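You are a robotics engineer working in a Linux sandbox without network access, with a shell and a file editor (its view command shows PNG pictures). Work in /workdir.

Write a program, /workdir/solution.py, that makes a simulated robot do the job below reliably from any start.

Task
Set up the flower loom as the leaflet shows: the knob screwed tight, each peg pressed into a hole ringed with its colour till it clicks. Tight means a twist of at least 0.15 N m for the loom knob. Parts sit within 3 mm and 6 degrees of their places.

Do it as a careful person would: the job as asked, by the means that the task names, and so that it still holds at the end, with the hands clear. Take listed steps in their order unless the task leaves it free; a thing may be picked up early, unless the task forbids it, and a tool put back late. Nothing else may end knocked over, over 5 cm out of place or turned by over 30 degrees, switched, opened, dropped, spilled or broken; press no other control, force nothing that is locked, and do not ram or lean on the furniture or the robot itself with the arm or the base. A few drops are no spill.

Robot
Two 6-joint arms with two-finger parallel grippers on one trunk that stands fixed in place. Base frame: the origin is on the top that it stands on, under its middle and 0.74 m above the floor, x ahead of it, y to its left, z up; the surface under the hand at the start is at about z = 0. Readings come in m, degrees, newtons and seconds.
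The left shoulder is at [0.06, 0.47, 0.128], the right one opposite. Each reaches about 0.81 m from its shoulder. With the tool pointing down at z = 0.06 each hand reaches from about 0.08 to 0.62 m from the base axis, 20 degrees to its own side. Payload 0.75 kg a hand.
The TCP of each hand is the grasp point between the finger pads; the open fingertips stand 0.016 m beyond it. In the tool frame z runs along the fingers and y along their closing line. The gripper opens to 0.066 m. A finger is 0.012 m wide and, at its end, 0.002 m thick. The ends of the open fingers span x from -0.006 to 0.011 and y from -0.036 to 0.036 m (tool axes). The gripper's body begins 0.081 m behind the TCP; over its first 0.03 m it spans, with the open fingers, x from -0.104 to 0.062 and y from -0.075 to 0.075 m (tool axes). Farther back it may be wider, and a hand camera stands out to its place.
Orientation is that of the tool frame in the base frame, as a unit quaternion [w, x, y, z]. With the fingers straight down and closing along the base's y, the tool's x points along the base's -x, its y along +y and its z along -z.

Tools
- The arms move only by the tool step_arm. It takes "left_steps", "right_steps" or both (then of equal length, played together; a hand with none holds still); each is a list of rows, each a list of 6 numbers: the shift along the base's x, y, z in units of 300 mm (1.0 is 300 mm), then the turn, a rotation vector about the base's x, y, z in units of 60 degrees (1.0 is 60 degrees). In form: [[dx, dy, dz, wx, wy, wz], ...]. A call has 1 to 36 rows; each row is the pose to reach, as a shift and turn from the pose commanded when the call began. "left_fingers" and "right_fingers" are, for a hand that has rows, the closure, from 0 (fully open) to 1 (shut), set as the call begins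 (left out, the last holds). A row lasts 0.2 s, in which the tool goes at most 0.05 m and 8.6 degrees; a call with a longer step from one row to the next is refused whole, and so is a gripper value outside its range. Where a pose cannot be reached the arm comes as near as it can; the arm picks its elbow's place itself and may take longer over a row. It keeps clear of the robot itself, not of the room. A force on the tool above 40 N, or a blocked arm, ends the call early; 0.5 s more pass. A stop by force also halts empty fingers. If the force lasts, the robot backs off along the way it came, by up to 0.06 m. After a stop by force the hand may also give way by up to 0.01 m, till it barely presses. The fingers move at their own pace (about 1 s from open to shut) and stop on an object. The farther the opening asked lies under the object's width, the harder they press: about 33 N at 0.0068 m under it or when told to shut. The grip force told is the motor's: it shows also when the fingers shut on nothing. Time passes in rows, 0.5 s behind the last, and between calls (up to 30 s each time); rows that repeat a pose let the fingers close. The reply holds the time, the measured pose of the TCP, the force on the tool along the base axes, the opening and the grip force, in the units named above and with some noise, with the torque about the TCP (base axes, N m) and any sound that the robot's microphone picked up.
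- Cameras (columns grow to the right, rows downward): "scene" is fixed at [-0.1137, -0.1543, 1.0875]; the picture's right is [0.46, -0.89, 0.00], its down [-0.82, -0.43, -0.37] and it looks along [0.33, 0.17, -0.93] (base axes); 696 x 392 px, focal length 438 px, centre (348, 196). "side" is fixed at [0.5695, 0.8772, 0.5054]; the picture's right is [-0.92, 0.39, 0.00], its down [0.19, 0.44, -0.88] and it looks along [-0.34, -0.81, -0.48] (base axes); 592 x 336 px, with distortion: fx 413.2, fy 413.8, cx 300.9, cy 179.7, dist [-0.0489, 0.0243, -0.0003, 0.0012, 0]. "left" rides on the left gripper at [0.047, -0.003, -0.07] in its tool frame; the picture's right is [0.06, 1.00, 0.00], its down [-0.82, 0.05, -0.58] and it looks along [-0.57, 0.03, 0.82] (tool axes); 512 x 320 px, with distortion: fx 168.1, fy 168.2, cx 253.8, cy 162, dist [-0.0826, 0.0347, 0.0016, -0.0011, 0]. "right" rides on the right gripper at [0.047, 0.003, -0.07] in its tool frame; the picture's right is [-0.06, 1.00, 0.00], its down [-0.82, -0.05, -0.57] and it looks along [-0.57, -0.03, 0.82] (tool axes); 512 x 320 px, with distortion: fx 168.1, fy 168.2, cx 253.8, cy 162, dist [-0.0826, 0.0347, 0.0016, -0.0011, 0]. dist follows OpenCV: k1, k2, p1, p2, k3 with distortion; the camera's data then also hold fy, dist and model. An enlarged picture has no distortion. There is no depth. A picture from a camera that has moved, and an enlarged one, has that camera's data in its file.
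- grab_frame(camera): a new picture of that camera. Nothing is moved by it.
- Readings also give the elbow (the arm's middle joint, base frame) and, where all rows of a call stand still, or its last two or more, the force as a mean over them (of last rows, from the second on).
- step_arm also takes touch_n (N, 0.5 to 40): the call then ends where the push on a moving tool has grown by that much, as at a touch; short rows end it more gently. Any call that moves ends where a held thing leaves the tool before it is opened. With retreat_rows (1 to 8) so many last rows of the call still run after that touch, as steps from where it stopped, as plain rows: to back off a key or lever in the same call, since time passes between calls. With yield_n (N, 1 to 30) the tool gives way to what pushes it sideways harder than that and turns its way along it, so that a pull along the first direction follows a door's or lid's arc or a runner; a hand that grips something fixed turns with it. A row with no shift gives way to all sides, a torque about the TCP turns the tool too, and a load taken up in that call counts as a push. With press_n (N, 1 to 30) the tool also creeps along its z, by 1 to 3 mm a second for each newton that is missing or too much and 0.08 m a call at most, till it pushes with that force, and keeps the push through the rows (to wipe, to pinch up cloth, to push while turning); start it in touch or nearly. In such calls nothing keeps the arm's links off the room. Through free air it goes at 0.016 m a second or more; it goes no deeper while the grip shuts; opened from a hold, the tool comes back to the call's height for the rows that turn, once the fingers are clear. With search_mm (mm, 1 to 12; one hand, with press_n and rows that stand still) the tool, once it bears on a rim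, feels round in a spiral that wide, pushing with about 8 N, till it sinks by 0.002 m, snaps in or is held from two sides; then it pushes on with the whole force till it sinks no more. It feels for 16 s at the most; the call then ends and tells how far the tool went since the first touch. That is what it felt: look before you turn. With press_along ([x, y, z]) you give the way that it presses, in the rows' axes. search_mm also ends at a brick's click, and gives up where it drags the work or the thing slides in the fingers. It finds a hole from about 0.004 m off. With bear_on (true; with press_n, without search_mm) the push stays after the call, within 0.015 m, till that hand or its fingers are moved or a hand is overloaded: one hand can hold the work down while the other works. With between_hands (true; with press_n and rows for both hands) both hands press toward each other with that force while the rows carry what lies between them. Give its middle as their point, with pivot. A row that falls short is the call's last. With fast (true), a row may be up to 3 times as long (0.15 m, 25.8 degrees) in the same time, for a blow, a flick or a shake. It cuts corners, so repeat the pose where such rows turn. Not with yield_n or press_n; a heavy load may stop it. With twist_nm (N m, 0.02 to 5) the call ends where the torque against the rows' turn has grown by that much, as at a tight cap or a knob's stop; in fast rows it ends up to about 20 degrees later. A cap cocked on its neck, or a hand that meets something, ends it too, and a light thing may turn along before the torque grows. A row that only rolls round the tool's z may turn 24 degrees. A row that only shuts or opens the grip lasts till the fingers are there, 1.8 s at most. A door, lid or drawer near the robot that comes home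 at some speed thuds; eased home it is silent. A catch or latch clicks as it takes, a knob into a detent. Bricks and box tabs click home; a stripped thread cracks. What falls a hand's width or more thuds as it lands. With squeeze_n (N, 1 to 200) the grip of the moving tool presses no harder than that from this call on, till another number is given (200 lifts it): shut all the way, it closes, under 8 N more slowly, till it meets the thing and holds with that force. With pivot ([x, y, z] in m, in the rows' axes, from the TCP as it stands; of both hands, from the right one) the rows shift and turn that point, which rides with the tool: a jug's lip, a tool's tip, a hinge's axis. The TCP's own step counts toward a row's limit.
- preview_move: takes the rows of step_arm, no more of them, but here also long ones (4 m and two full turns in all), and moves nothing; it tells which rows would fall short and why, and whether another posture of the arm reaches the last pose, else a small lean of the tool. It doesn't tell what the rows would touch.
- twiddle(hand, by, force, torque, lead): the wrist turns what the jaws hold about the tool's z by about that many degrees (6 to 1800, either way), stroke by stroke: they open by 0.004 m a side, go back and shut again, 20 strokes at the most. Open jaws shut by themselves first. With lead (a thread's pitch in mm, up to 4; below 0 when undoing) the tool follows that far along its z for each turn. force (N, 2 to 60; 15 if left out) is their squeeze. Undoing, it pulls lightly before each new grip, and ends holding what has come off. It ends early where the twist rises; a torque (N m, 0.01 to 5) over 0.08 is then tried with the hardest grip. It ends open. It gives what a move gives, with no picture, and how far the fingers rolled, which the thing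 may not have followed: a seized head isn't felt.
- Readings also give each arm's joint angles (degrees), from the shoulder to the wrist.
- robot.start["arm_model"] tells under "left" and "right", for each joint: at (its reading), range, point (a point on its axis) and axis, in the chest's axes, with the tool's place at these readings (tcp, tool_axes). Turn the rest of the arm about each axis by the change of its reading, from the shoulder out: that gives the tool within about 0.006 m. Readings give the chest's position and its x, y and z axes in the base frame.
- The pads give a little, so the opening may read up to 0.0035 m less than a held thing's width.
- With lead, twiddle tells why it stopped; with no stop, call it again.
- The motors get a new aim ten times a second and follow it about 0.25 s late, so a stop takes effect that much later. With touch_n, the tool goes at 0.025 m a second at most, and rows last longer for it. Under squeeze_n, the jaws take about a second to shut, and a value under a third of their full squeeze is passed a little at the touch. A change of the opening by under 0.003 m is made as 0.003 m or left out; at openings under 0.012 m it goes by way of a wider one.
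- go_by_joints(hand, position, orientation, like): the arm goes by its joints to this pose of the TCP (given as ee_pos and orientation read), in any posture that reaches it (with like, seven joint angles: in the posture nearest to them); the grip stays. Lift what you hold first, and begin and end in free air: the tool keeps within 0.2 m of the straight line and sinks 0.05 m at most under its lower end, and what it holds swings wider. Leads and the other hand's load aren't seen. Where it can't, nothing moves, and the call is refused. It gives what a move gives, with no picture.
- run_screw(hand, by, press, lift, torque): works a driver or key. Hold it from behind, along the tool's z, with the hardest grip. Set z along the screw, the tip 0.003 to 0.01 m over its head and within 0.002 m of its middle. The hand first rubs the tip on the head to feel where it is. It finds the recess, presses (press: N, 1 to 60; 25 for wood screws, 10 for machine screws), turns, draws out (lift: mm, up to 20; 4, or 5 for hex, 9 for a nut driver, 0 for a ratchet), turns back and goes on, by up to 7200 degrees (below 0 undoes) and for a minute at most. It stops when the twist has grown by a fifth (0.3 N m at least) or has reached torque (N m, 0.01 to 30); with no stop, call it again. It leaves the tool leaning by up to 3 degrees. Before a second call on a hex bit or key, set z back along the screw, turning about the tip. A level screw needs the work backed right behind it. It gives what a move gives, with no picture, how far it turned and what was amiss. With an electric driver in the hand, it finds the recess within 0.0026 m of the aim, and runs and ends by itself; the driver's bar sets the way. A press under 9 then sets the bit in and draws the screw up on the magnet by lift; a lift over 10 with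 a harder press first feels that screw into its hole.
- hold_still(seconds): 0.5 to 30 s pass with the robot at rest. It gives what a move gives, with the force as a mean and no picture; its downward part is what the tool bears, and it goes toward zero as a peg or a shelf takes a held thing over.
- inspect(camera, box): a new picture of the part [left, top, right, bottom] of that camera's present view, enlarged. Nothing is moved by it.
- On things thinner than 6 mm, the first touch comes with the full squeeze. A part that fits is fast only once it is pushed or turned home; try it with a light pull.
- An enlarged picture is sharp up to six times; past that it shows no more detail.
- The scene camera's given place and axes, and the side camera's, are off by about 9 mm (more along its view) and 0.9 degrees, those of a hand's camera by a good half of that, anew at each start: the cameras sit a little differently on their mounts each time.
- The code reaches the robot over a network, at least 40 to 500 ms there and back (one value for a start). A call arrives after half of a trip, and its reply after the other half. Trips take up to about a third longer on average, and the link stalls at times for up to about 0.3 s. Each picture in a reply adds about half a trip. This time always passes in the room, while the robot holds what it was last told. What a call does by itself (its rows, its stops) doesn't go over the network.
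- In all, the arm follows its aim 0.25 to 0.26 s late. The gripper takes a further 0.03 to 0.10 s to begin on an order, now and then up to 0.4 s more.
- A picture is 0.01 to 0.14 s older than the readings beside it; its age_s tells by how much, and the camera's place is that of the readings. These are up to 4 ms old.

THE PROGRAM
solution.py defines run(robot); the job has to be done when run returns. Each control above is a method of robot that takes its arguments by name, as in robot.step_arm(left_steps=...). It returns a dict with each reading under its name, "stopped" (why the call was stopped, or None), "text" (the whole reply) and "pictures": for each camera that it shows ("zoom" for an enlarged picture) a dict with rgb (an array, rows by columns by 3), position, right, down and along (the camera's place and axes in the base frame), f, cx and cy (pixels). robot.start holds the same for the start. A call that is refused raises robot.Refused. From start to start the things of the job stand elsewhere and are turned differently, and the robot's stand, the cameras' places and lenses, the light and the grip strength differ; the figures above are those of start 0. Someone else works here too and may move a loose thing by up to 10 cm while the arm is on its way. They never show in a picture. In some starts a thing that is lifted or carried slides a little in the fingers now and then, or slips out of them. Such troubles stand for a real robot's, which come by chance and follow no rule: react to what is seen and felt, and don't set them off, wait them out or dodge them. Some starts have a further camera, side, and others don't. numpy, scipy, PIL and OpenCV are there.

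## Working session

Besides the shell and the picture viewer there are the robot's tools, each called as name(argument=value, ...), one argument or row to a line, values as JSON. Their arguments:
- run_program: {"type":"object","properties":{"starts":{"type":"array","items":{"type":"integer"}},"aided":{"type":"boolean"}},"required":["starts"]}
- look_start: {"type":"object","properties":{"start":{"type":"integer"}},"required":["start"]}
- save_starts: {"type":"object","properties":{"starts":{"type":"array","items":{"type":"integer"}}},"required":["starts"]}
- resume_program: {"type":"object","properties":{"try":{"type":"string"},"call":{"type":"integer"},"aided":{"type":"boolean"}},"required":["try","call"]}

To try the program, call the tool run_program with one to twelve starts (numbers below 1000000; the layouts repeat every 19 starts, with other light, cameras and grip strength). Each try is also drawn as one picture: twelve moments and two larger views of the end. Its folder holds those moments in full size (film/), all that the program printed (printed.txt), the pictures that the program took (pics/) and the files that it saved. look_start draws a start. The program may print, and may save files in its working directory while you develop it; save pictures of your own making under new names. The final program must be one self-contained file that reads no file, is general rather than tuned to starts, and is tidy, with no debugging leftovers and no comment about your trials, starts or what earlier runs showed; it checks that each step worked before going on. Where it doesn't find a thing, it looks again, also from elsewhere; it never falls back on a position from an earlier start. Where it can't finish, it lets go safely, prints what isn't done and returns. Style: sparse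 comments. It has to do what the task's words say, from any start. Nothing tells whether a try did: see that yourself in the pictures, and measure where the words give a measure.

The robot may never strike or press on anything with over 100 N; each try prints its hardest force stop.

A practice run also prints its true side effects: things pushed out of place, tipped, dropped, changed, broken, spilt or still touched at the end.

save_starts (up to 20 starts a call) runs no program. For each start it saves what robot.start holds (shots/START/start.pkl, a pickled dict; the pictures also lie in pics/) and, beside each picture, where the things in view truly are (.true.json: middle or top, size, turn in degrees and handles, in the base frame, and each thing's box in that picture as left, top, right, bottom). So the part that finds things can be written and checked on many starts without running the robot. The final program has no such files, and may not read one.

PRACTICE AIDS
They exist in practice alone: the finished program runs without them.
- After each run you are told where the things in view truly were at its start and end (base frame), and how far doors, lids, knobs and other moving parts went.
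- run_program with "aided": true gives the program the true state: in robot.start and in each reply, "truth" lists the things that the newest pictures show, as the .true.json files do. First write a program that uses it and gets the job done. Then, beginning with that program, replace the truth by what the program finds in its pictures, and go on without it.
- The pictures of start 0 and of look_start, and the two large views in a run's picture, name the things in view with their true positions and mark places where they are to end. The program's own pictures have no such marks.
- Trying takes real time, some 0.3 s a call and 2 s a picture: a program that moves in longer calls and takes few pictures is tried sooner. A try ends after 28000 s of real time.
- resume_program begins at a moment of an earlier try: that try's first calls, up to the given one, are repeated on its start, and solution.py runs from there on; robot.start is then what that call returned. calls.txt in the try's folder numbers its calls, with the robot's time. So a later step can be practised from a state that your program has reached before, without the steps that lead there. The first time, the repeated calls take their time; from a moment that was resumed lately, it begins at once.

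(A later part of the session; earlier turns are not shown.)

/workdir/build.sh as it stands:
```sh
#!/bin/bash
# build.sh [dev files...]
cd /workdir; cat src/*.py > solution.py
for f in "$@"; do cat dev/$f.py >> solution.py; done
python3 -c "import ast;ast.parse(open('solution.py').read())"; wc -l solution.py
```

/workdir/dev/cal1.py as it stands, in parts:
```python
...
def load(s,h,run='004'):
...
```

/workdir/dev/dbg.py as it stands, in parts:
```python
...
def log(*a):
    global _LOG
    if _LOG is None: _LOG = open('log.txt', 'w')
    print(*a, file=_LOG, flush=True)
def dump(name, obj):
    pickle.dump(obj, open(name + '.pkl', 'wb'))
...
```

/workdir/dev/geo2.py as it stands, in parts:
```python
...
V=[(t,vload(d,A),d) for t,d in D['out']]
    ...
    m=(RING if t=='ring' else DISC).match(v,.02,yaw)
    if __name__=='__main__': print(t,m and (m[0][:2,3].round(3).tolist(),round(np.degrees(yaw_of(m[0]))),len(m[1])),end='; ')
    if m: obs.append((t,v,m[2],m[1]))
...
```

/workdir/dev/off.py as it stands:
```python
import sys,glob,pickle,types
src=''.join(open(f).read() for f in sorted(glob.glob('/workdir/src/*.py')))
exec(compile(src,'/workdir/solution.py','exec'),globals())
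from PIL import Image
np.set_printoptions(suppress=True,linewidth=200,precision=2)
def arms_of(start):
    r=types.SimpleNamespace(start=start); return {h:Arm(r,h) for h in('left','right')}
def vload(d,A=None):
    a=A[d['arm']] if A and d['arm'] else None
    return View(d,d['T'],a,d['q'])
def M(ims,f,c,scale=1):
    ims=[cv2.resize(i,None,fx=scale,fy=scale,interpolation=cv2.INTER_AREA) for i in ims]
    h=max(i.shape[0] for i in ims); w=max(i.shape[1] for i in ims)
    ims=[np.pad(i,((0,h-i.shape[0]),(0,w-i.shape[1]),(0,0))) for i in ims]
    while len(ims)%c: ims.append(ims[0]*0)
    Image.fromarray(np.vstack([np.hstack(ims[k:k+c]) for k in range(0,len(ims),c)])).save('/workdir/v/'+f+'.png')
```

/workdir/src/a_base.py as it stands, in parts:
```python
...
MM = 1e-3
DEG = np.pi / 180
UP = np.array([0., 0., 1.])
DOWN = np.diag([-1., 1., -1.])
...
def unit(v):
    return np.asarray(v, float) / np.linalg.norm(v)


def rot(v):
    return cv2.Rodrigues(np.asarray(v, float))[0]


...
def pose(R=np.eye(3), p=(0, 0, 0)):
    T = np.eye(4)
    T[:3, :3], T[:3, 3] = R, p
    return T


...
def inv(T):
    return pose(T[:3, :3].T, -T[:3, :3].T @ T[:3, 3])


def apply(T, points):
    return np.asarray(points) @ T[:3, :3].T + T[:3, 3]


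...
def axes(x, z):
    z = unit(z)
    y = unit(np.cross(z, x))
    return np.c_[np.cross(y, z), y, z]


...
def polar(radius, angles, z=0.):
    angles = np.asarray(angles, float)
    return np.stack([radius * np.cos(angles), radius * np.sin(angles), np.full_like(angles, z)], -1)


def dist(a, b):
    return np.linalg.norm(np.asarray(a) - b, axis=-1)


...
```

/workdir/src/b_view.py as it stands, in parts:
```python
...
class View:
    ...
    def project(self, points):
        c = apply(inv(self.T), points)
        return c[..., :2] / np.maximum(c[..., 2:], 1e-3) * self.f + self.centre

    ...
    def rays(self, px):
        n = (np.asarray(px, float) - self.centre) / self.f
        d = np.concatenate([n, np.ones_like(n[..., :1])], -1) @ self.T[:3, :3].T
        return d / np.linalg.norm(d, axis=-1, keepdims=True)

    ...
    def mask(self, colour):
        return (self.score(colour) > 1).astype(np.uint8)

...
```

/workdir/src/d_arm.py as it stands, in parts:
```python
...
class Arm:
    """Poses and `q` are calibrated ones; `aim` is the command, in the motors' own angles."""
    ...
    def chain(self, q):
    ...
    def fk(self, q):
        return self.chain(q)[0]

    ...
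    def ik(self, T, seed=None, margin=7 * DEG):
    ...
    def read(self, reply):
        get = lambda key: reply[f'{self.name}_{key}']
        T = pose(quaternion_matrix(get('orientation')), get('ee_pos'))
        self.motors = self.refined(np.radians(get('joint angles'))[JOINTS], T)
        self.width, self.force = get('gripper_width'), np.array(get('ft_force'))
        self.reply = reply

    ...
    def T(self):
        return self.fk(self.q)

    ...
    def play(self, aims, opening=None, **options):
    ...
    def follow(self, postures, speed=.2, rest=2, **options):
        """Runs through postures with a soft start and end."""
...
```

View /workdir/v/a.png

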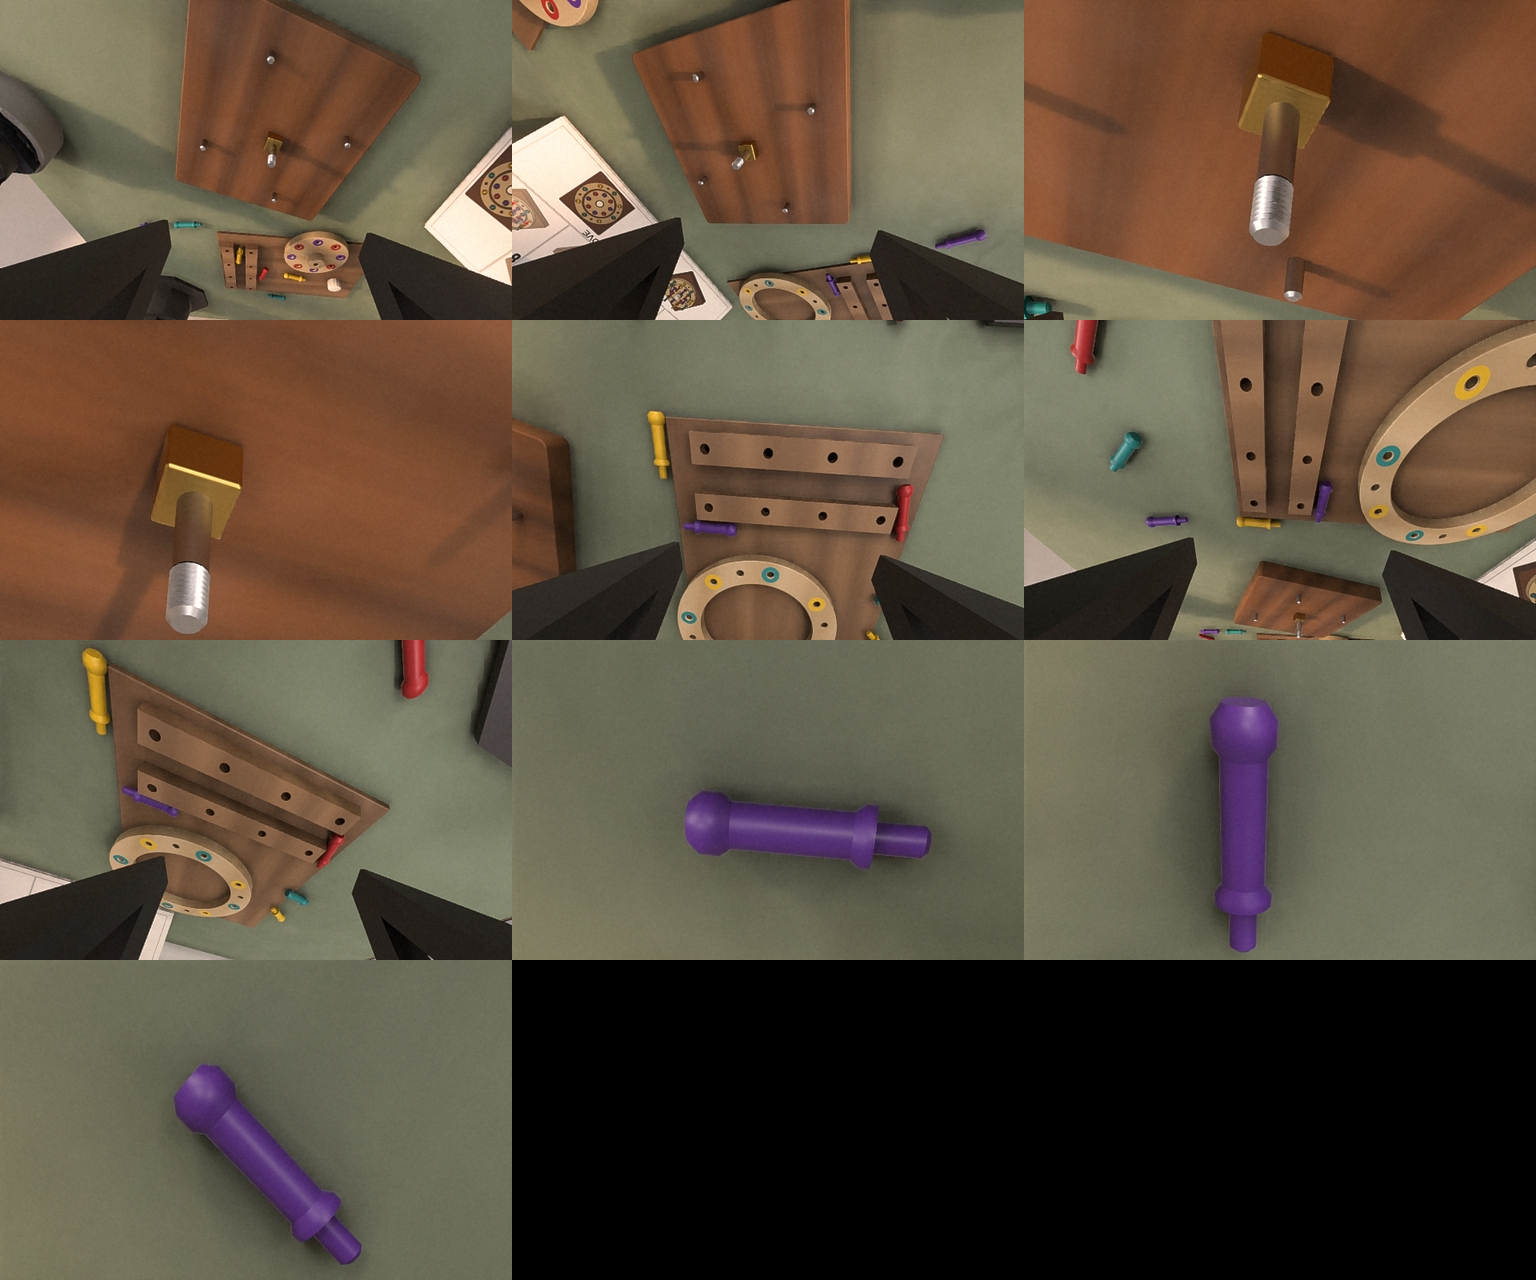

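View /workdir/v/b.png

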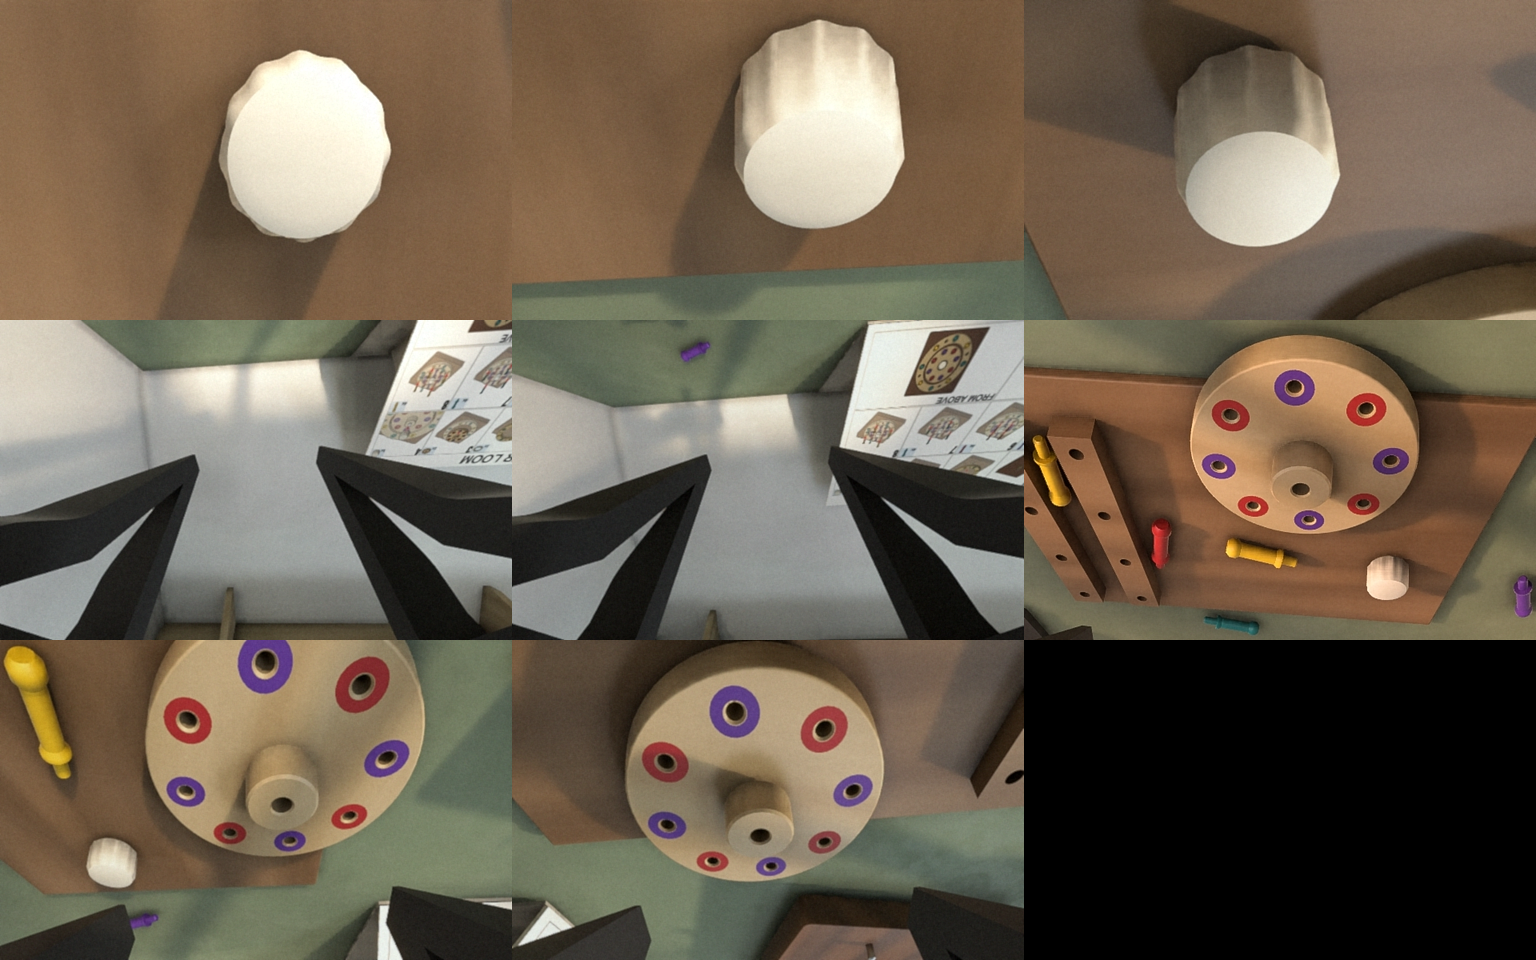

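```bash
cd /workdir/dev && cat > m2.py <<'E'
from geo2 import *
import json
def tri(obs):
    Aa=np.zeros((3,3));b=np.zeros(3)
    for i,px in obs:
        v=V[i][1]; d=v.rays(np.array(px,float)); P=np.eye(3)-np.outer(d,d); Aa+=P; b+=P@v.T[:3,3]
    p=np.linalg.solve(Aa,b); return p*1e3, [np.round(V[i][1].project(p)-px,1).tolist() for i,px in obs]
st=tri([(22,(247,235)),(23,(187,300))]); print('stud top',st)
print('boss',[tri([(22,a),(23,b)]) for a,b in (((237,73),(241,165)),((214,125),(166,143)))])
def rect(v,o,ex,ey,W,H,s,grid=10):
    ex=np.array(ex);ey=np.array(ey)
    i,j=np.meshgrid(np.arange(W)-W/2,np.arange(H)-H/2); P=np.array(o)+i[...,None]*ex*s*MM-j[...,None]*ey*s*MM
    m=v.project(P).astype('f4'); im=cv2.remap(v.rgb,m[...,0],m[...,1],cv2.INTER_LINEAR)
    g=int(round(grid/s)); im[H//2%g::g,::4]=(255,255,0); im[::4,W//2%g::g]=(255,255,0); im[H//2,::2]=(255,0,0); im[::2,W//2]=(255,0,0); return im
c=st[0]/1e3
ims=[]
for i in (22,23):
    v=V[i][1]; d=c-v.T[:3,3]; e=unit(np.cross(d,UP)); ims.append(rect(v,[c[0],c[1],.05],e,UP,500,600,.1,5))
v=V[34][1]; dc=np.r_[np.array([.4,-.213])+x[27:29],.02]; e=unit(np.cross(dc-v.T[:3,3],UP)); ims.append(rect(v,dc+[0,0,.01],e,UP,500,600,.1,5))
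for i in (20,21): ims.append(rect(V[i][1],[c[0],c[1],.028],rot(UP*-107*DEG)[:,0],rot(UP*-107*DEG)[:,1],500,600,.5,20))
ims.append(rect(V[25][1],[.3,.31,.018],[1,0,0],[0,1,0],500,600,.5,20))
M(ims,'a',3)
for s in range(19):
    t=json.load(open(f'/workdir/shots/{s}/pics/000_scene.true.json'))['things']; d={k['name']:k for k in t}
    b=np.array(d['loom base']['centre'][:2]); print(s,b,'L %.3f R %.3f'%(dist(b,[.06,.47]),dist(b,[.06,-.47])),d['loom base']['yaw'],[ (n[5:],round(float(dist(d[n]['centre'][:2],[.06,.47*np.sign(d[n]['centre'][1])])),2)) for n in('loom ring','loom disc','loom knob') if n in d])
a=A['left']; a.offset[:]=0
for j3 in (2,10,20,30,40): 
    q=a.zero.copy(); q[2]=j3*DEG; _,p,_=a.chain(q); print(j3,dist(p[4],p[1]))
E
python3 m2.py
```

```text
stud top (array([302.01,   4.48,  69.33]), [[-1.1, -2.6], [-1.4, 2.4]])
boss [(array([296.73,  13.83,  39.2 ]), [[-1.0, -1.8], [-1.2, 1.5]]), (array([292.08,  -0.73,  39.38]), [[-0.2, -0.3], [-0.2, 0.3]])]
0 [0.31 0.01] L 0.523 R 0.538 -107.0 [('ring', 0.4), ('disc', 0.43), ('knob', 0.43)]
1 [ 0.29 -0.  ] L 0.525 R 0.524 27.0 [('ring', 0.38), ('disc', 0.43), ('knob', 0.19)]
2 [ 0.31 -0.02] L 0.555 R 0.514 109.0 [('ring', 0.41), ('disc', 0.44), ('knob', 0.31)]
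3 [ 0.21 -0.04] L 0.530 R 0.459 -7.0 [('ring', 0.42), ('disc', 0.4), ('knob', 0.34)]
4 [ 0.32 -0.03] L 0.560 R 0.516 -85.0 [('ring', 0.33), ('disc', 0.38), ('knob', 0.24)]
5 [ 0.34 -0.01] L 0.554 R 0.541 62.0 [('ring', 0.37), ('disc', 0.38), ('knob', 0.36)]
6 [ 0.24 -0.  ] L 0.507 R 0.500 172.0 [('ring', 0.39), ('disc', 0.47), ('knob', 0.42)]
7 [0.37 0.01] L 0.553 R 0.573 36.0 [('ring', 0.42), ('disc', 0.43), ('knob', 0.28)]
8 [ 0.39 -0.06] L 0.626 R 0.524 10.0 [('ring', 0.4), ('disc', 0.4), ('knob', 0.3)]
9 [0.33 0.02] L 0.522 R 0.559 -128.0 [('ring', 0.46), ('disc', 0.49), ('knob', 0.27)]
10 [ 0.35 -0.01] L 0.562 R 0.543 -28.0 [('ring', 0.45), ('disc', 0.41), ('knob', 0.4)]
11 [0.34 0.03] L 0.525 R 0.571 58.0 [('ring', 0.44), ('disc', 0.44), ('knob', 0.4)]
12 [ 0.24 -0.05] L 0.547 R 0.458 -80.0 [('ring', 0.36), ('disc', 0.39), ('knob', 0.28)]
13 [0.34 0.03] L 0.518 R 0.573 -73.0 [('ring', 0.39), ('disc', 0.45), ('knob', 0.42)]
14 [ 0.29 -0.04] L 0.561 R 0.489 -23.0 [('ring', 0.36), ('disc', 0.39), ('knob', 0.27)]
15 [0.4  0.02] L 0.562 R 0.593 111.0 [('ring', 0.42), ('disc', 0.39), ('knob', 0.28)]
16 [ 0.22 -0.01] L 0.506 R 0.487 -115.0 [('ring', 0.38), ('disc', 0.36), ('knob', 0.3)]
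17 [0.27 0.02] L 0.499 R 0.530 54.0 [('ring', 0.4), ('disc', 0.45), ('knob', 0.33)]
18 [ 0.34 -0.05] L 0.595 R 0.505 12.0 [('ring', 0.48), ('disc', 0.41), ('knob', 0.38)]
2 0.6039637073206668
10 0.6058907360469358
20 0.6041491557841648
30 0.5978100707033809
40 0.5869217391303753
```

View /workdir/v/a.png

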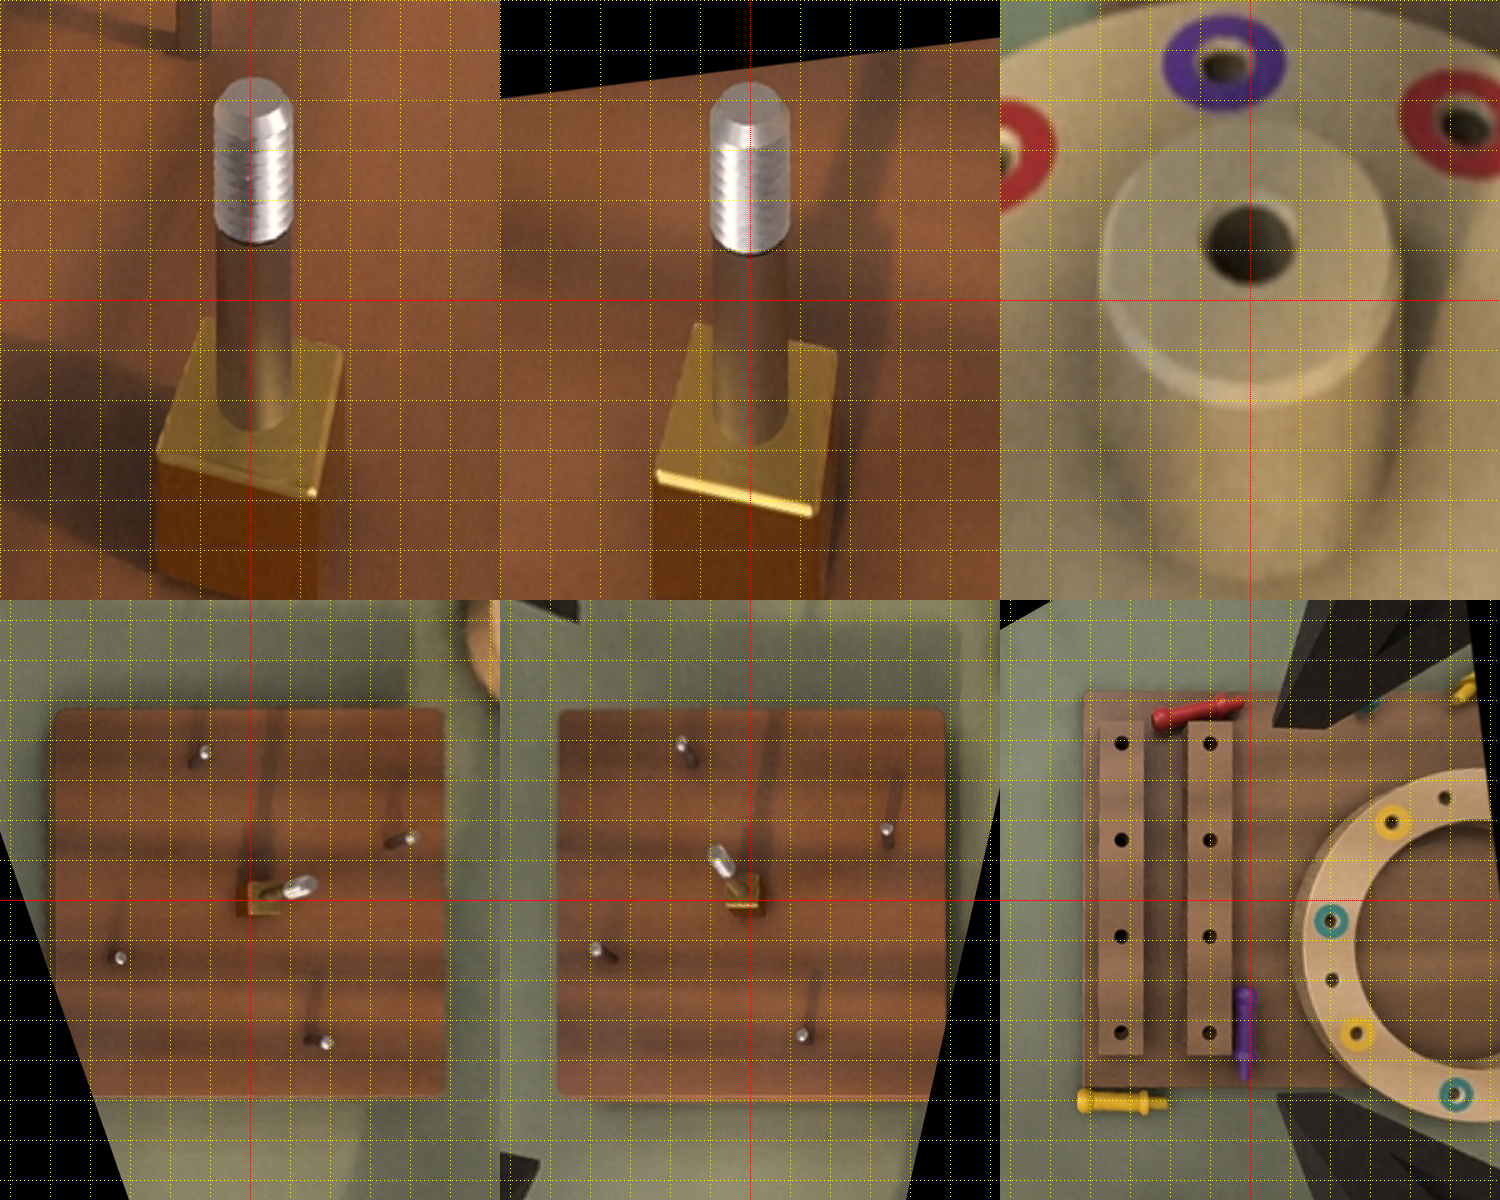

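```bash
cd /workdir && cat > dev/e2.py <<'E'
def run(robot):
    A = {h: Arm(robot, h) for h in ('left', 'right')}
    L, R = A['left'], A['right']
    R.follow([R.ik(pose(DOWN, [.25, -.35, .2]))])
    out = []
    def rec(tag): out.append((tag, L.aim.copy(), L.motors.copy(), L.reply['t'], L.force))
    for T in (pose(rot([-15*DEG,0,0])@rot(UP*100*DEG)@DOWN, [.3, 0, .15]), pose(DOWN, [.28, .28, .12])):
        L.follow([L.ik(T)]); rec('arrive')
        for k in range(3): L.play([L.aim]*5); rec('hold')
        q0 = L.aim.copy(); step = np.array([.06, .15, .1, .2, .15, .3])*DEG
        for k in [*range(1, 12), *range(10, -12, -1), *range(-10, 1)]:
            L.play([q0+step*k]*2); rec('stair')
    T = L.fk(q0); qq = cv2.Rodrigues(T[:3,:3])[0].ravel(); a = np.linalg.norm(qq)
    L.follow([L.ik(pose(DOWN, [.33, .2, .16]))]); rec('away')
    r = robot.go_by_joints(hand='left', position=T[:3,3].tolist(), orientation=[np.cos(a/2), *(np.sin(a/2)*qq/a)]); L.read(r); L.aim = q0.copy(); rec('gbj'); log(r['text'])
    for k in [*range(1, 12), *range(10, -12, -1), *range(-10, 1)]:
        L.play([q0+step*k]*2); rec('stair')
    dump('e2', out)
E
./build.sh dbg e2; head -30 runs/007_start0/log.txt
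```

```text
410 solution.py
ring left [0.7 0.4 5.1] [-0.5  1.2 -3.   0.6  2.7 -0.6] 7.3 None
ring left [ 2.4 -0.4 -2.4] [ 0.   2.2 -2.7 -0.1  2.8  0.4] 10.4 None
ring left [ 4.9 -0.7  4.9] [-1.4  1.2 -2.5  1.9  1.8 -2.3] 13.4 None
ring left [-1.7 -0.   4.1] [-0.2 -0.2 -0.4  0.7  0.9 -0.1] 16.4 None
ring left [ 3.4 -1.3  2.8] [-0.2  1.4 -1.9  0.7  1.8  0.1] 19.5 None
ring left [-0.5 -0.1  6.3] [-0.4 -0.7 -0.5  1.   0.5 -1.1] 22.7 None
no ik ring -10.0 [-5.7 21.2]
ring left [ 2.9 -1.1  2.2] [-0.1  0.4 -0.9  0.2  0.5 -0.7] 25.9 None
ring left [-0.1 -0.3  3.9] [ 0.1 -0.4 -0.2 -0.  -0.  -0.3] 29.2 None
ring left [ 2.9 -0.4 -1. ] [ 0.2  0.8 -1.1 -0.4  0.6  0.8] 32.2 None
ring left [ 2.3 -2.   4.1] [ 0.3  0.8 -1.6 -0.6  1.4 -0.2] 35.5 None
disc right [-2.2 -0.3  5.7] [ 0.6 -0.6 -0.7 -1.2  0.8  0.8] 45.0 None
disc right [-1.1 -0.3  6.8] [ 0.2 -0.9  0.2 -0.5  0.  -0.1] 48.1 None
disc right [1.7 2.2 4.4] [ 0.3  0.5 -1.3 -0.4  1.   0.2] 51.1 None
disc right [-0.9 -0.6  5.8] [-0.1 -1.   0.4  0.2 -0.2 -0.1] 54.1 None
disc right [-1.1  1.5  5.3] [ 0.1 -0.4 -0.5  0.3  0.  -0.4] 57.2 None
disc right [1.7 1.5 2. ] [-0.5  0.6 -1.1  1.4  1.2 -1. ] 60.2 None
no ik disc 50.0 [-5.7 21.2]
disc right [-1.  -0.2  8. ] [-0.6 -0.7 -0.9  1.7  1.  -1.4] 63.5 None
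disc right [ 0.2 -0.2  6.1] [-0.3  0.6 -1.8  0.5  2.2  0.3] 66.7 None
disc right [-0.4  2.2  3.6] [-0.3  1.4 -3.2  1.3  2.7 -0.4] 69.8 None
disc right [-0.6  5.2  6.1] [ 0.1  1.7 -3.3  1.3  3.8 -0.9] 72.8 None
base left [0.8 1.9 5.8] [-0.7  0.3 -1.5  0.9  2.  -0.2] 84.0 None
no ik base 0 (0, 0)
base left [-1.6 -2.5  4.2] [ 0.6  1.1 -2.3 -1.   1.8 -0.3] 90.0 None
no ik base -60 (25, 0)
stud left [-0.2 -2.7 -4.3] [-0.3  1.5 -1.5  0.8  2.  -0.7] 96.3 None
stud left [0.4 0.9 2.6] [-0.1 -0.7  0.7 -0.1 -0.7 -0.1] 101.1 None
disc left [-0.7  0.   1.8] [-0.2  1.  -2.3  0.6  1.8  0.4] 105.6 None
rack left [ 0.2 -0.3 10.2] [-0.2 -1.2 -1.   0.3  1.  -0.1] 111.6 None
```

run_program(
  starts=[0,1],
)

```text
start 0: the program ran to its end; ended at 150 s after 143 calls; force stops 0; side effects: none; picture: runs/008_start0/film.png
truly, at the start (base frame, m): loom base middle [0.306, 0.009, 0.035], turned -107.0 degrees; loom ring middle [0.418, 0.292, 0.013], turned 171.0 degrees; loom disc middle [0.4, -0.213, 0.021], turned -15.0 degrees; loom knob middle [0.462, -0.316, 0.016], turned 44.0 degrees; loom peg middle [0.174, -0.169, 0.006], turned 8.0 degrees; loom peg middle [0.428, 0.431, 0.01], turned -56.0 degrees; loom peg middle [0.13, 0.282, 0.006], turned -138.0 degrees; loom peg middle [0.377, -0.304, 0.012], turned -106.0 degrees; loom peg middle [0.375, 0.434, 0.009], turned 58.0 degrees; loom peg middle [0.261, -0.24, 0.012], turned -6.0 degrees; loom peg middle [0.347, -0.419, 0.006], turned 77.0 degrees; loom peg middle [0.242, 0.208, 0.006], turned -2.0 degrees; loom peg middle [0.139, 0.202, 0.006], turned 10.0 degrees; loom peg middle [0.31, -0.303, 0.012], turned -13.0 degrees; loom peg middle [0.305, 0.246, 0.012], turned -180.0 degrees; loom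 peg middle [0.091, -0.227, 0.006], turned 129.0 degrees
truly, at the end (base frame, m): loom base middle [0.306, 0.009, 0.035], turned -107.0 degrees; loom ring middle [0.418, 0.292, 0.013], turned 171.0 degrees; loom disc middle [0.4, -0.213, 0.021], turned -15.0 degrees; loom knob middle [0.462, -0.316, 0.016], turned 44.0 degrees; loom peg middle [0.174, -0.169, 0.006], turned 8.0 degrees; loom peg middle [0.428, 0.431, 0.01], turned -56.0 degrees; loom peg middle [0.13, 0.282, 0.006], turned -138.0 degrees; loom peg middle [0.377, -0.304, 0.012], turned -106.0 degrees; loom peg middle [0.375, 0.434, 0.009], turned 58.0 degrees; loom peg middle [0.261, -0.24, 0.012], turned -6.0 degrees; loom peg middle [0.347, -0.419, 0.006], turned 77.0 degrees; loom peg middle [0.242, 0.208, 0.006], turned -2.0 degrees; loom peg middle [0.139, 0.202, 0.006], turned 10.0 degrees; loom peg middle [0.31, -0.303, 0.012], turned -13.0 degrees; loom peg middle [0.305, 0.246, 0.012], turned -180.0 degrees; loom peg middle [0.091, -0.227, 0.006], turned 129.0 degrees

start 1: the program ran to its end; ended at 192 s after 143 calls; force stops 0; side effects: none; picture: runs/008_start1/film.png
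truly, at the start (base frame, m): loom base middle [0.293, -0.001, 0.035], turned 27.0 degrees; loom ring middle [0.413, 0.32, 0.013], turned -90.0 degrees; loom disc middle [0.421, -0.233, 0.021], turned -147.0 degrees; loom knob middle [0.24, -0.405, 0.013], turned -12.0 degrees; loom peg middle [0.147, -0.26, 0.006], turned 47.0 degrees; loom peg middle [0.285, 0.207, 0.01], turned -76.0 degrees; loom peg middle [0.202, 0.239, 0.006], turned 165.0 degrees; loom peg middle [0.491, -0.355, 0.012], turned 61.0 degrees; loom peg middle [0.24, 0.392, 0.032], turned -90.0 degrees; loom peg middle [0.255, -0.194, 0.012], turned 86.0 degrees; loom peg middle [0.5, -0.398, 0.01], turned -84.0 degrees; loom peg middle [0.297, 0.433, 0.009], turned 135.0 degrees; loom peg middle [0.087, 0.202, 0.006], turned -17.0 degrees; loom peg middle [0.325, -0.176, 0.008], turned 100.0 degrees; loom peg middle [0.258, 0.35, 0.03], turned 91.0 degrees; loom peg middle [0.199, -0.29, 0.006], turned 76.0 degrees
truly, at the end (base frame, m): loom base middle [0.293, -0.001, 0.035], turned 27.0 degrees; loom ring middle [0.413, 0.32, 0.013], turned -90.0 degrees; loom disc middle [0.421, -0.233, 0.021], turned -147.0 degrees; loom knob middle [0.24, -0.405, 0.013], turned -12.0 degrees; loom peg middle [0.147, -0.26, 0.006], turned 47.0 degrees; loom peg middle [0.285, 0.207, 0.01], turned -76.0 degrees; loom peg middle [0.202, 0.239, 0.006], turned 165.0 degrees; loom peg middle [0.491, -0.355, 0.012], turned 61.0 degrees; loom peg middle [0.24, 0.392, 0.032], turned -90.0 degrees; loom peg middle [0.255, -0.194, 0.012], turned 86.0 degrees; loom peg middle [0.5, -0.398, 0.01], turned -84.0 degrees; loom peg middle [0.297, 0.433, 0.009], turned 135.0 degrees; loom peg middle [0.087, 0.202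, 0.006], turned -17.0 degrees; loom peg middle [0.325, -0.176, 0.008], turned 100.0 degrees; loom peg middle [0.258, 0.35, 0.03], turned 91.0 degrees; loom peg middle [0.199, -0.29, 0.006], turned 76.0 degrees
```

```bash
cd /workdir && python3 -c "import matplotlib" ; cat runs/008_start0/log.txt; cat > dev/p2.py <<'E'
from off import *
def plot(curves,W=250,H=200,title=''):
    im=np.full((H,W,3),255,np.uint8); allp=np.vstack(curves); lo,hi=allp.min(0),allp.max(0); 
    for c,col in zip(curves,[(255,0,0),(0,150,0),(0,0,255),(0,0,0)]*9):
        p=((c-lo)/(hi-lo+1e-9)*[W-20,H-30]+[10,10]); p[:,1]=H-p[:,1]; cv2.polylines(im,[p.astype('i4')],False,col,1,cv2.LINE_AA)
        for q in p.astype(int): cv2.circle(im,tuple(q.tolist()),1,col,-1)
    cv2.putText(im,f'{title} y {lo[1]:.2f}..{hi[1]:.2f} x{hi[0]:.1f}',(2,12),0,.42,(0,0,0)); return im
if __name__=='__main__':
  ims=[]
  for s in (0,1):
    o=pickle.load(open(f'/workdir/runs/008_start{s}/e2.pkl','rb'))
    for t,a,m,tt,f in o:
        if t!='stair': print(t,np.degrees(m-a),tt, np.degrees(m).round() if t=='arrive' else '')
    S=np.degrees(np.array([(a,m) for t,a,m,tt,f in o if t=='stair'])).reshape(3,-1,2,6)
    for k in range(3):
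        for j in range(6): ims.append(plot([np.c_[S[k,:,0,j]-S[k,-1,0,j],S[k,:,1,j]-S[k,:,0,j]]],title=f'j{j+1}'))
  M(ims,'a',6)
E
cd dev; python3 p2.py
```

```text
t: 107.9
left_ee_pos: [0.2816, 0.2775, 0.119]
left_orientation: [-0.004, 0.002, 1.0, 0.004]
left_ft_force: [5.5, -5.8, 1.6]
left_ft_torque: [0.17, 0.23, 0.06]
left_gripper_width: 0.0659
left_finger_force: 0.1
left_joint angles: [41.0, -7.7, 0.0, 120.2, 0.0, 68.3, 40.8]
left_elbow: [0.074, 0.4581, 0.4332]
right_ee_pos: [0.2515, -0.3528, 0.2102]
right_orientation: [0.005, 0.001, 1.0, 0.005]
right_ft_force: [0.2, -1.2, -0.1]
right_ft_torque: [0.0, 0.01, 0.02]
right_gripper_width: 0.0659
right_finger_force: 0.0
right_joint angles: [31.3, -26.0, 0.0, 118.6, 0.3, 86.6, 31.4]
right_elbow: [-0.007, -0.5111, 0.424]
chest position: [-0.0, 0.0, 0.1281]
chest axes: [[1.0, 0.0, 0.0], [0.0, 1.0, 0.0], [0.0, 0.0, 1.0]]
arrive [ 0.39  0.29 -0.43 -1.38  2.06  0.95] 6.7 [ 61.  26.  69.   6.  74. 159.]
hold [ 0.4   0.31 -0.5  -1.39  2.04  0.96] 8.3 
hold [ 0.45  0.35 -0.57 -1.38  2.01  0.98] 9.8 
hold [ 0.46  0.37 -0.63 -1.4   1.98  0.99] 11.4 
arrive [-0.37  0.01 -0.54  0.37  0.87 -0.36] 57.9 [ 40.  -9. 120.   0.  69.  40.]
hold [-0.36 -0.05 -0.44  0.37  0.8  -0.36] 59.5 
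hold [-0.38 -0.06 -0.42  0.39  0.8  -0.37] 61.1 
hold [-0.38 -0.09 -0.38  0.39  0.78 -0.37] 62.6 
away [-0.16 -0.76  0.99  0.16 -0.42 -0.27] 106.6 
gbj [ 0.21  1.03  0.01 -0.06  0.14  0.03] 107.9 
arrive [ 0.32  0.49 -1.3  -1.47  2.46  0.85] 7.1 [ 60.  26.  68.   6.  74. 159.]
hold [ 0.31  0.54 -1.37 -1.41  2.48  0.88] 9.0 
hold [ 0.32  0.56 -1.39 -1.41  2.46  0.89] 10.9 
hold [ 0.32  0.53 -1.37 -1.36  2.42  0.88] 12.7 
arrive [ 0.02 -0.39 -0.08  0.51  0.52  0.06] 72.3 [ 41.  -9. 120.   1.  69.  41.]
hold [ 0.02 -0.46  0.    0.48  0.46  0.07] 74.2 
hold [ 0.   -0.47  0.02  0.5   0.47  0.11] 76.0 
hold [-0.01 -0.51  0.05  0.49  0.46  0.11] 77.9 
away [-0.16 -0.64  0.35  0.14 -0.01 -0.37] 135.3 
gbj [ 0.09  1.24 -0.06  0.17  0.23  0.26] 136.9 Traceback (most recent call last):
  File "<string>", line 1, in <module>
    import matplotlib
ModuleNotFoundError: No module named 'matplotlib'
```

View /workdir/v/a.png

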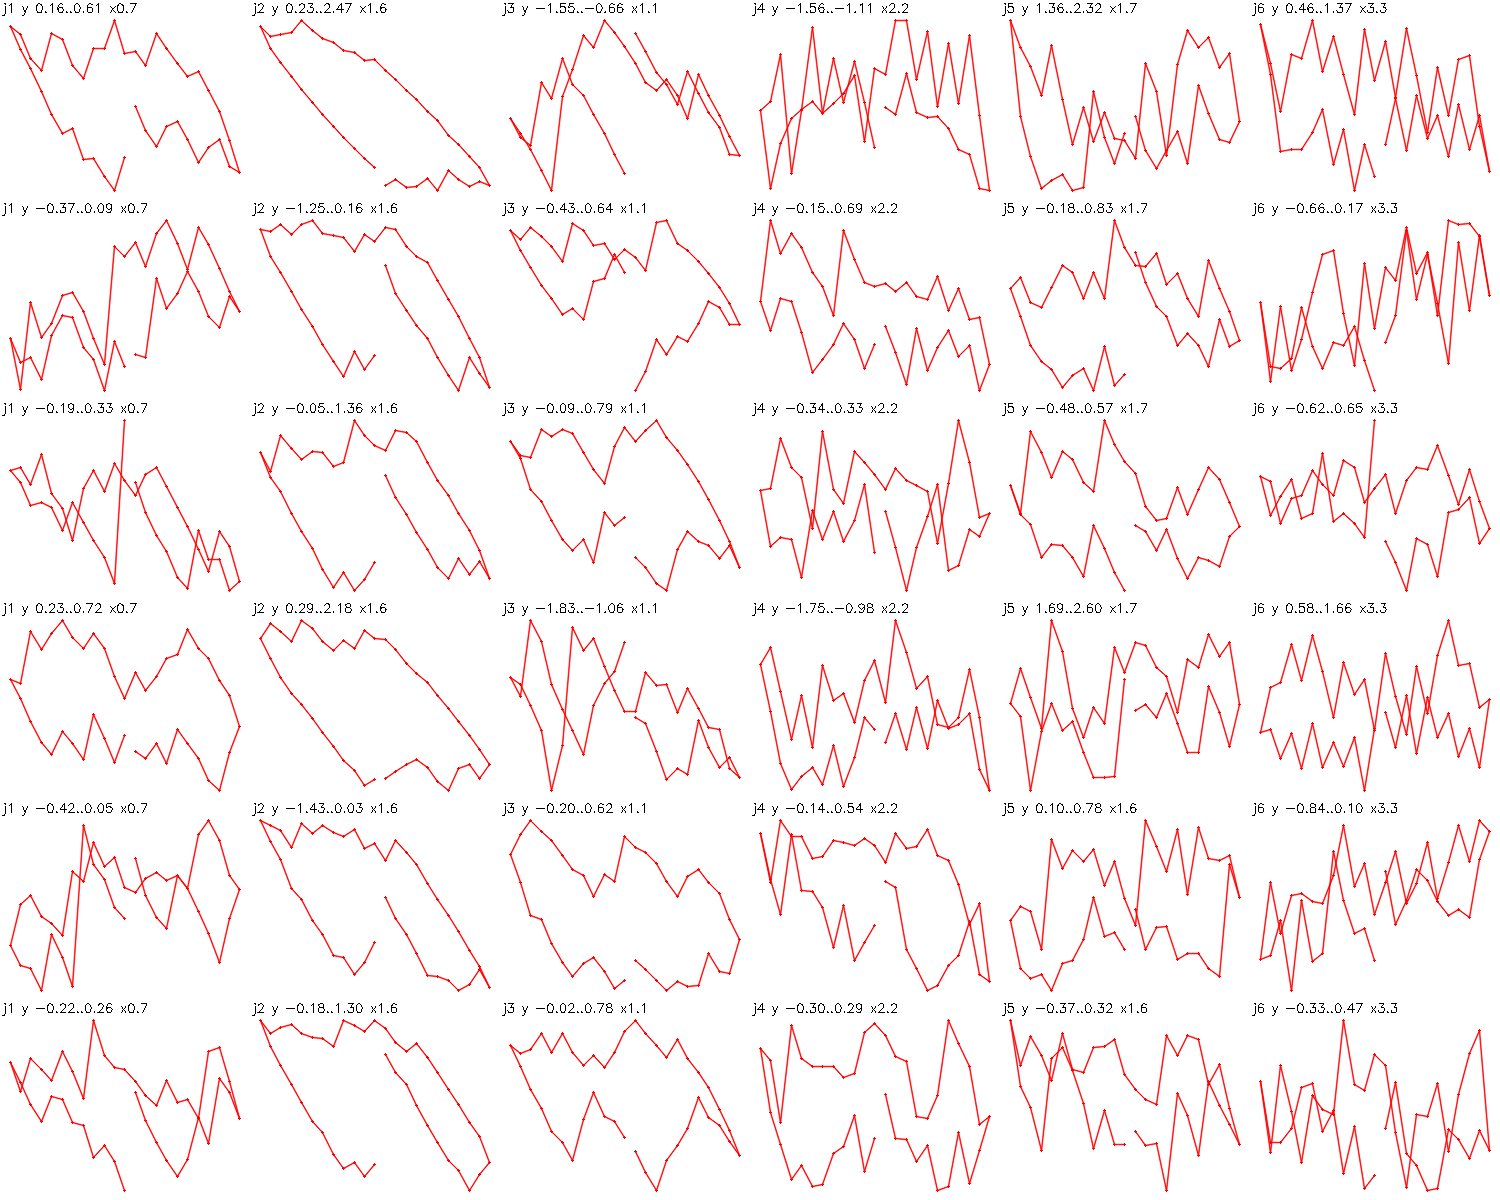

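```bash
cd /workdir && python3 - <<'E'
s=open('src/c_parts.py').read()
s+='''

class Solid:
    """A turned part, given by its outline (mm along z from the top, mm of radius)."""

    CELL, PAD = .1 * MM, 30 * MM

    def __init__(self, outline):
        self.outline = np.array(outline) * MM
        self.length, self.radius = self.outline.max(0)
        shape = np.round((self.outline.max(0) + [2 * self.PAD, self.PAD]) / self.CELL).astype(int)
        along, out = np.indices(shape) * self.CELL
        inside = out <= np.interp(along - self.PAD, *self.outline.T, left=-1, right=-1)
        depth = ndimage.distance_transform_edt(~inside) - ndimage.distance_transform_edt(inside)
        self.depth = ndimage.gaussian_filter(depth, 1) * self.CELL

    def middle(self, T):
        return T[:3, 3] + T[:3, 2] * self.length / 2

    def at(self, middle, axis):
        axis = unit(axis)
        return pose(axes(UP if abs(axis[2]) < .9 else [1, 0, 0], axis), middle - axis * self.length / 2)

    def gaps(self, T, eye, rays):
        """How far each ray passes from the surface; below 0 where it cuts the part."""
        eye, rays = apply(inv(T), eye), rays @ T[:3, :3]
        reach = np.hypot(self.length / 2, self.radius)
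        t = (rays @ (UP * self.length / 2 - eye))[:, None] + np.linspace(-reach, reach, 41)
        x, y, z = (eye[k] + t * rays[:, k:k + 1] for k in range(3))
        cells = [(z + self.PAD) / self.CELL, np.hypot(x, y) / self.CELL]
        return ndimage.map_coordinates(self.depth, cells, order=1, mode='nearest').min(1)

    def fit(self, T, outlines, give=(20 * MM, 1.), coarse=True):
        """Moves the part till it touches the rays of the outlines, given as (eye, rays); returns pose and cost."""
        middle = self.middle(T)
        hold = 1 / np.repeat(give, [3, 2])

        def posed(x):
            R = T[:3, :3] @ rot([x[3], x[4], 0])
            return pose(R, middle + x[:3] - R[:, 2] * self.length / 2)

        def misses(x, scale):
            gaps = np.concatenate([self.gaps(posed(x), eye, rays) for eye, rays in outlines]) / scale
            return np.r_[np.sign(gaps) * np.sqrt(np.log1p(gaps ** 2)) if scale > MM else gaps / np.hypot(1, gaps), x * hold]

        x = np.zeros(5)
        for scale in [3 * MM] * coarse + [.6 * MM]:
            x, cost = solve(lambda x: misses(x, scale), x, np.repeat([MM, .04], [3, 2]))
        return posed(x), cost / sum(len(rays) for _, rays in outlines)


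PEG = Solid([(0, 3.3), (1.5, 5.1), (3.2, 6), (5, 6), (7, 5.4), (9, 4.5), (33.5, 4.5), (36.5, 6), (38, 6),
             (38.01, 2.9), (47, 2.9), (48, 2.2)])
'''
open('src/c_parts.py','w').write(s)
s=open('src/a_base.py').read()
s+='''

def solve(misses, x, scales, rounds=25):
    """Damped least squares; `scales` are sizes of comparable weight for the unknowns."""
    r, damping = misses(x), 1e-3
    for _ in range(rounds):
        J = np.array([(misses(x + d * .02) - r) / .02 for d in np.diag(scales)]).T
        H = J.T @ J
        for _ in range(6):
            step = -np.linalg.solve(H + damping * np.diag(np.diag(H) + 1e-6), J.T @ r)
            trial = misses(x + step * scales)
            if trial @ trial < r @ r:
                break
            damping *= 8
        else:
            break
        x, r, damping = x + step * scales, trial, damping / 4
        if np.abs(step).max() < .02:
            break
    return x, r @ r
'''
open('src/a_base.py','w').write(s)
E
cat > dev/m3.py <<'E'
from geo2 import *
import time
def edge(v,col):
    cs,_=cv2.findContours(v.mask(col),cv2.RETR_EXTERNAL,cv2.CHAIN_APPROX_NONE); return max(cs,key=len)[:,0].astype(float)
O=[(V[i][1].T[:3,3],V[i][1].rays(edge(V[i][1],'purple')[::6])) for i in (28,29,30)]
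for sg in (1,-1):
    t=time.time(); T,c=PEG.fit(PEG.at(np.array([.139,.202,.01]),polar(sg,0.)),O); print(PEG.middle(T)*1e3,T[:3,2],c,time.time()-t)
    if sg==1 or c<best[1]: best=T,c
T=best[0]
for o in O: T1,c=PEG.fit(T,[o]); print(PEG.middle(T1)*1e3,T1[:3,2],c)
ims=[]
for i,o in zip((28,29,30),O):
    v=V[i][1]; T1,c=PEG.fit(T,[o]); a=T1[:3,2]; e=unit(np.cross(a,v.T[:3,3]-PEG.middle(T1)))
    ii,j=np.meshgrid(np.arange(1400)*.04-4,np.arange(400)*.04-8); P=T1[:3,3]+ii[...,None]*a*MM+j[...,None]*e*MM
    m=v.project(P).astype('f4'); im=cv2.remap(v.rgb,m[...,0],m[...,1],cv2.INTER_CUBIC); im=np.clip(im*1.6,0,255).astype('u1')
    for sg in(1,-1): cv2.polylines(im,[((np.vstack([[0,0],PEG.outline*1e3*[1,sg],[48,0]])+[4,8])/.04).astype('i4')],False,(255,255,0),1)
    print(np.degrees(np.arccos(a@unit(v.T[:3,3]-PEG.middle(T1))))); ims.append(im)
M(ims,'a',1)
def tri(obs):
    Aa=np.zeros((3,3));b=np.zeros(3)
    for i,px in obs:
        v=V[i][1]; d=v.rays(np.array(px,float)); P=np.eye(3)-np.outer(d,d); Aa+=P; b+=P@v.T[:3,3]
    return np.linalg.solve(Aa,b)*1e3
print('bracket',tri([(36,(230,268)),(37,(200,291))]))
print('dowel',tri([(20,(271,59)),(21,(274,208))]),tri([(20,(203,146)),(21,(299,110))]),tri([(20,(274,196)),(21,(185,77)),(22,(269,295))]))
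E
cd dev; python3 m3.py
```

```text
[134.49 197.43   6.6 ] [ 0.99  0.16 -0.01] 0.18907478558637753 0.059632062911987305
[133.7  197.42   6.86] [-0.99 -0.14  0.07] 0.5203614025304499 0.1780557632446289
[134.23 196.28   4.61] [0.98 0.18 0.05] 0.0966500249770488
[135.31 197.45   2.87] [ 0.99  0.16 -0.01] 0.07840067711280728
[134.72 196.86   3.04] [0.99 0.17 0.02] 0.07601226322656757
85.76838357887888
111.13216007644957
96.47382183609983
bracket [ 737.52 -453.54  580.2 ]
dowel [293.93  78.71  36.45] [226.78  -2.53  37.73] [308.4  -68.69  38.69]
```

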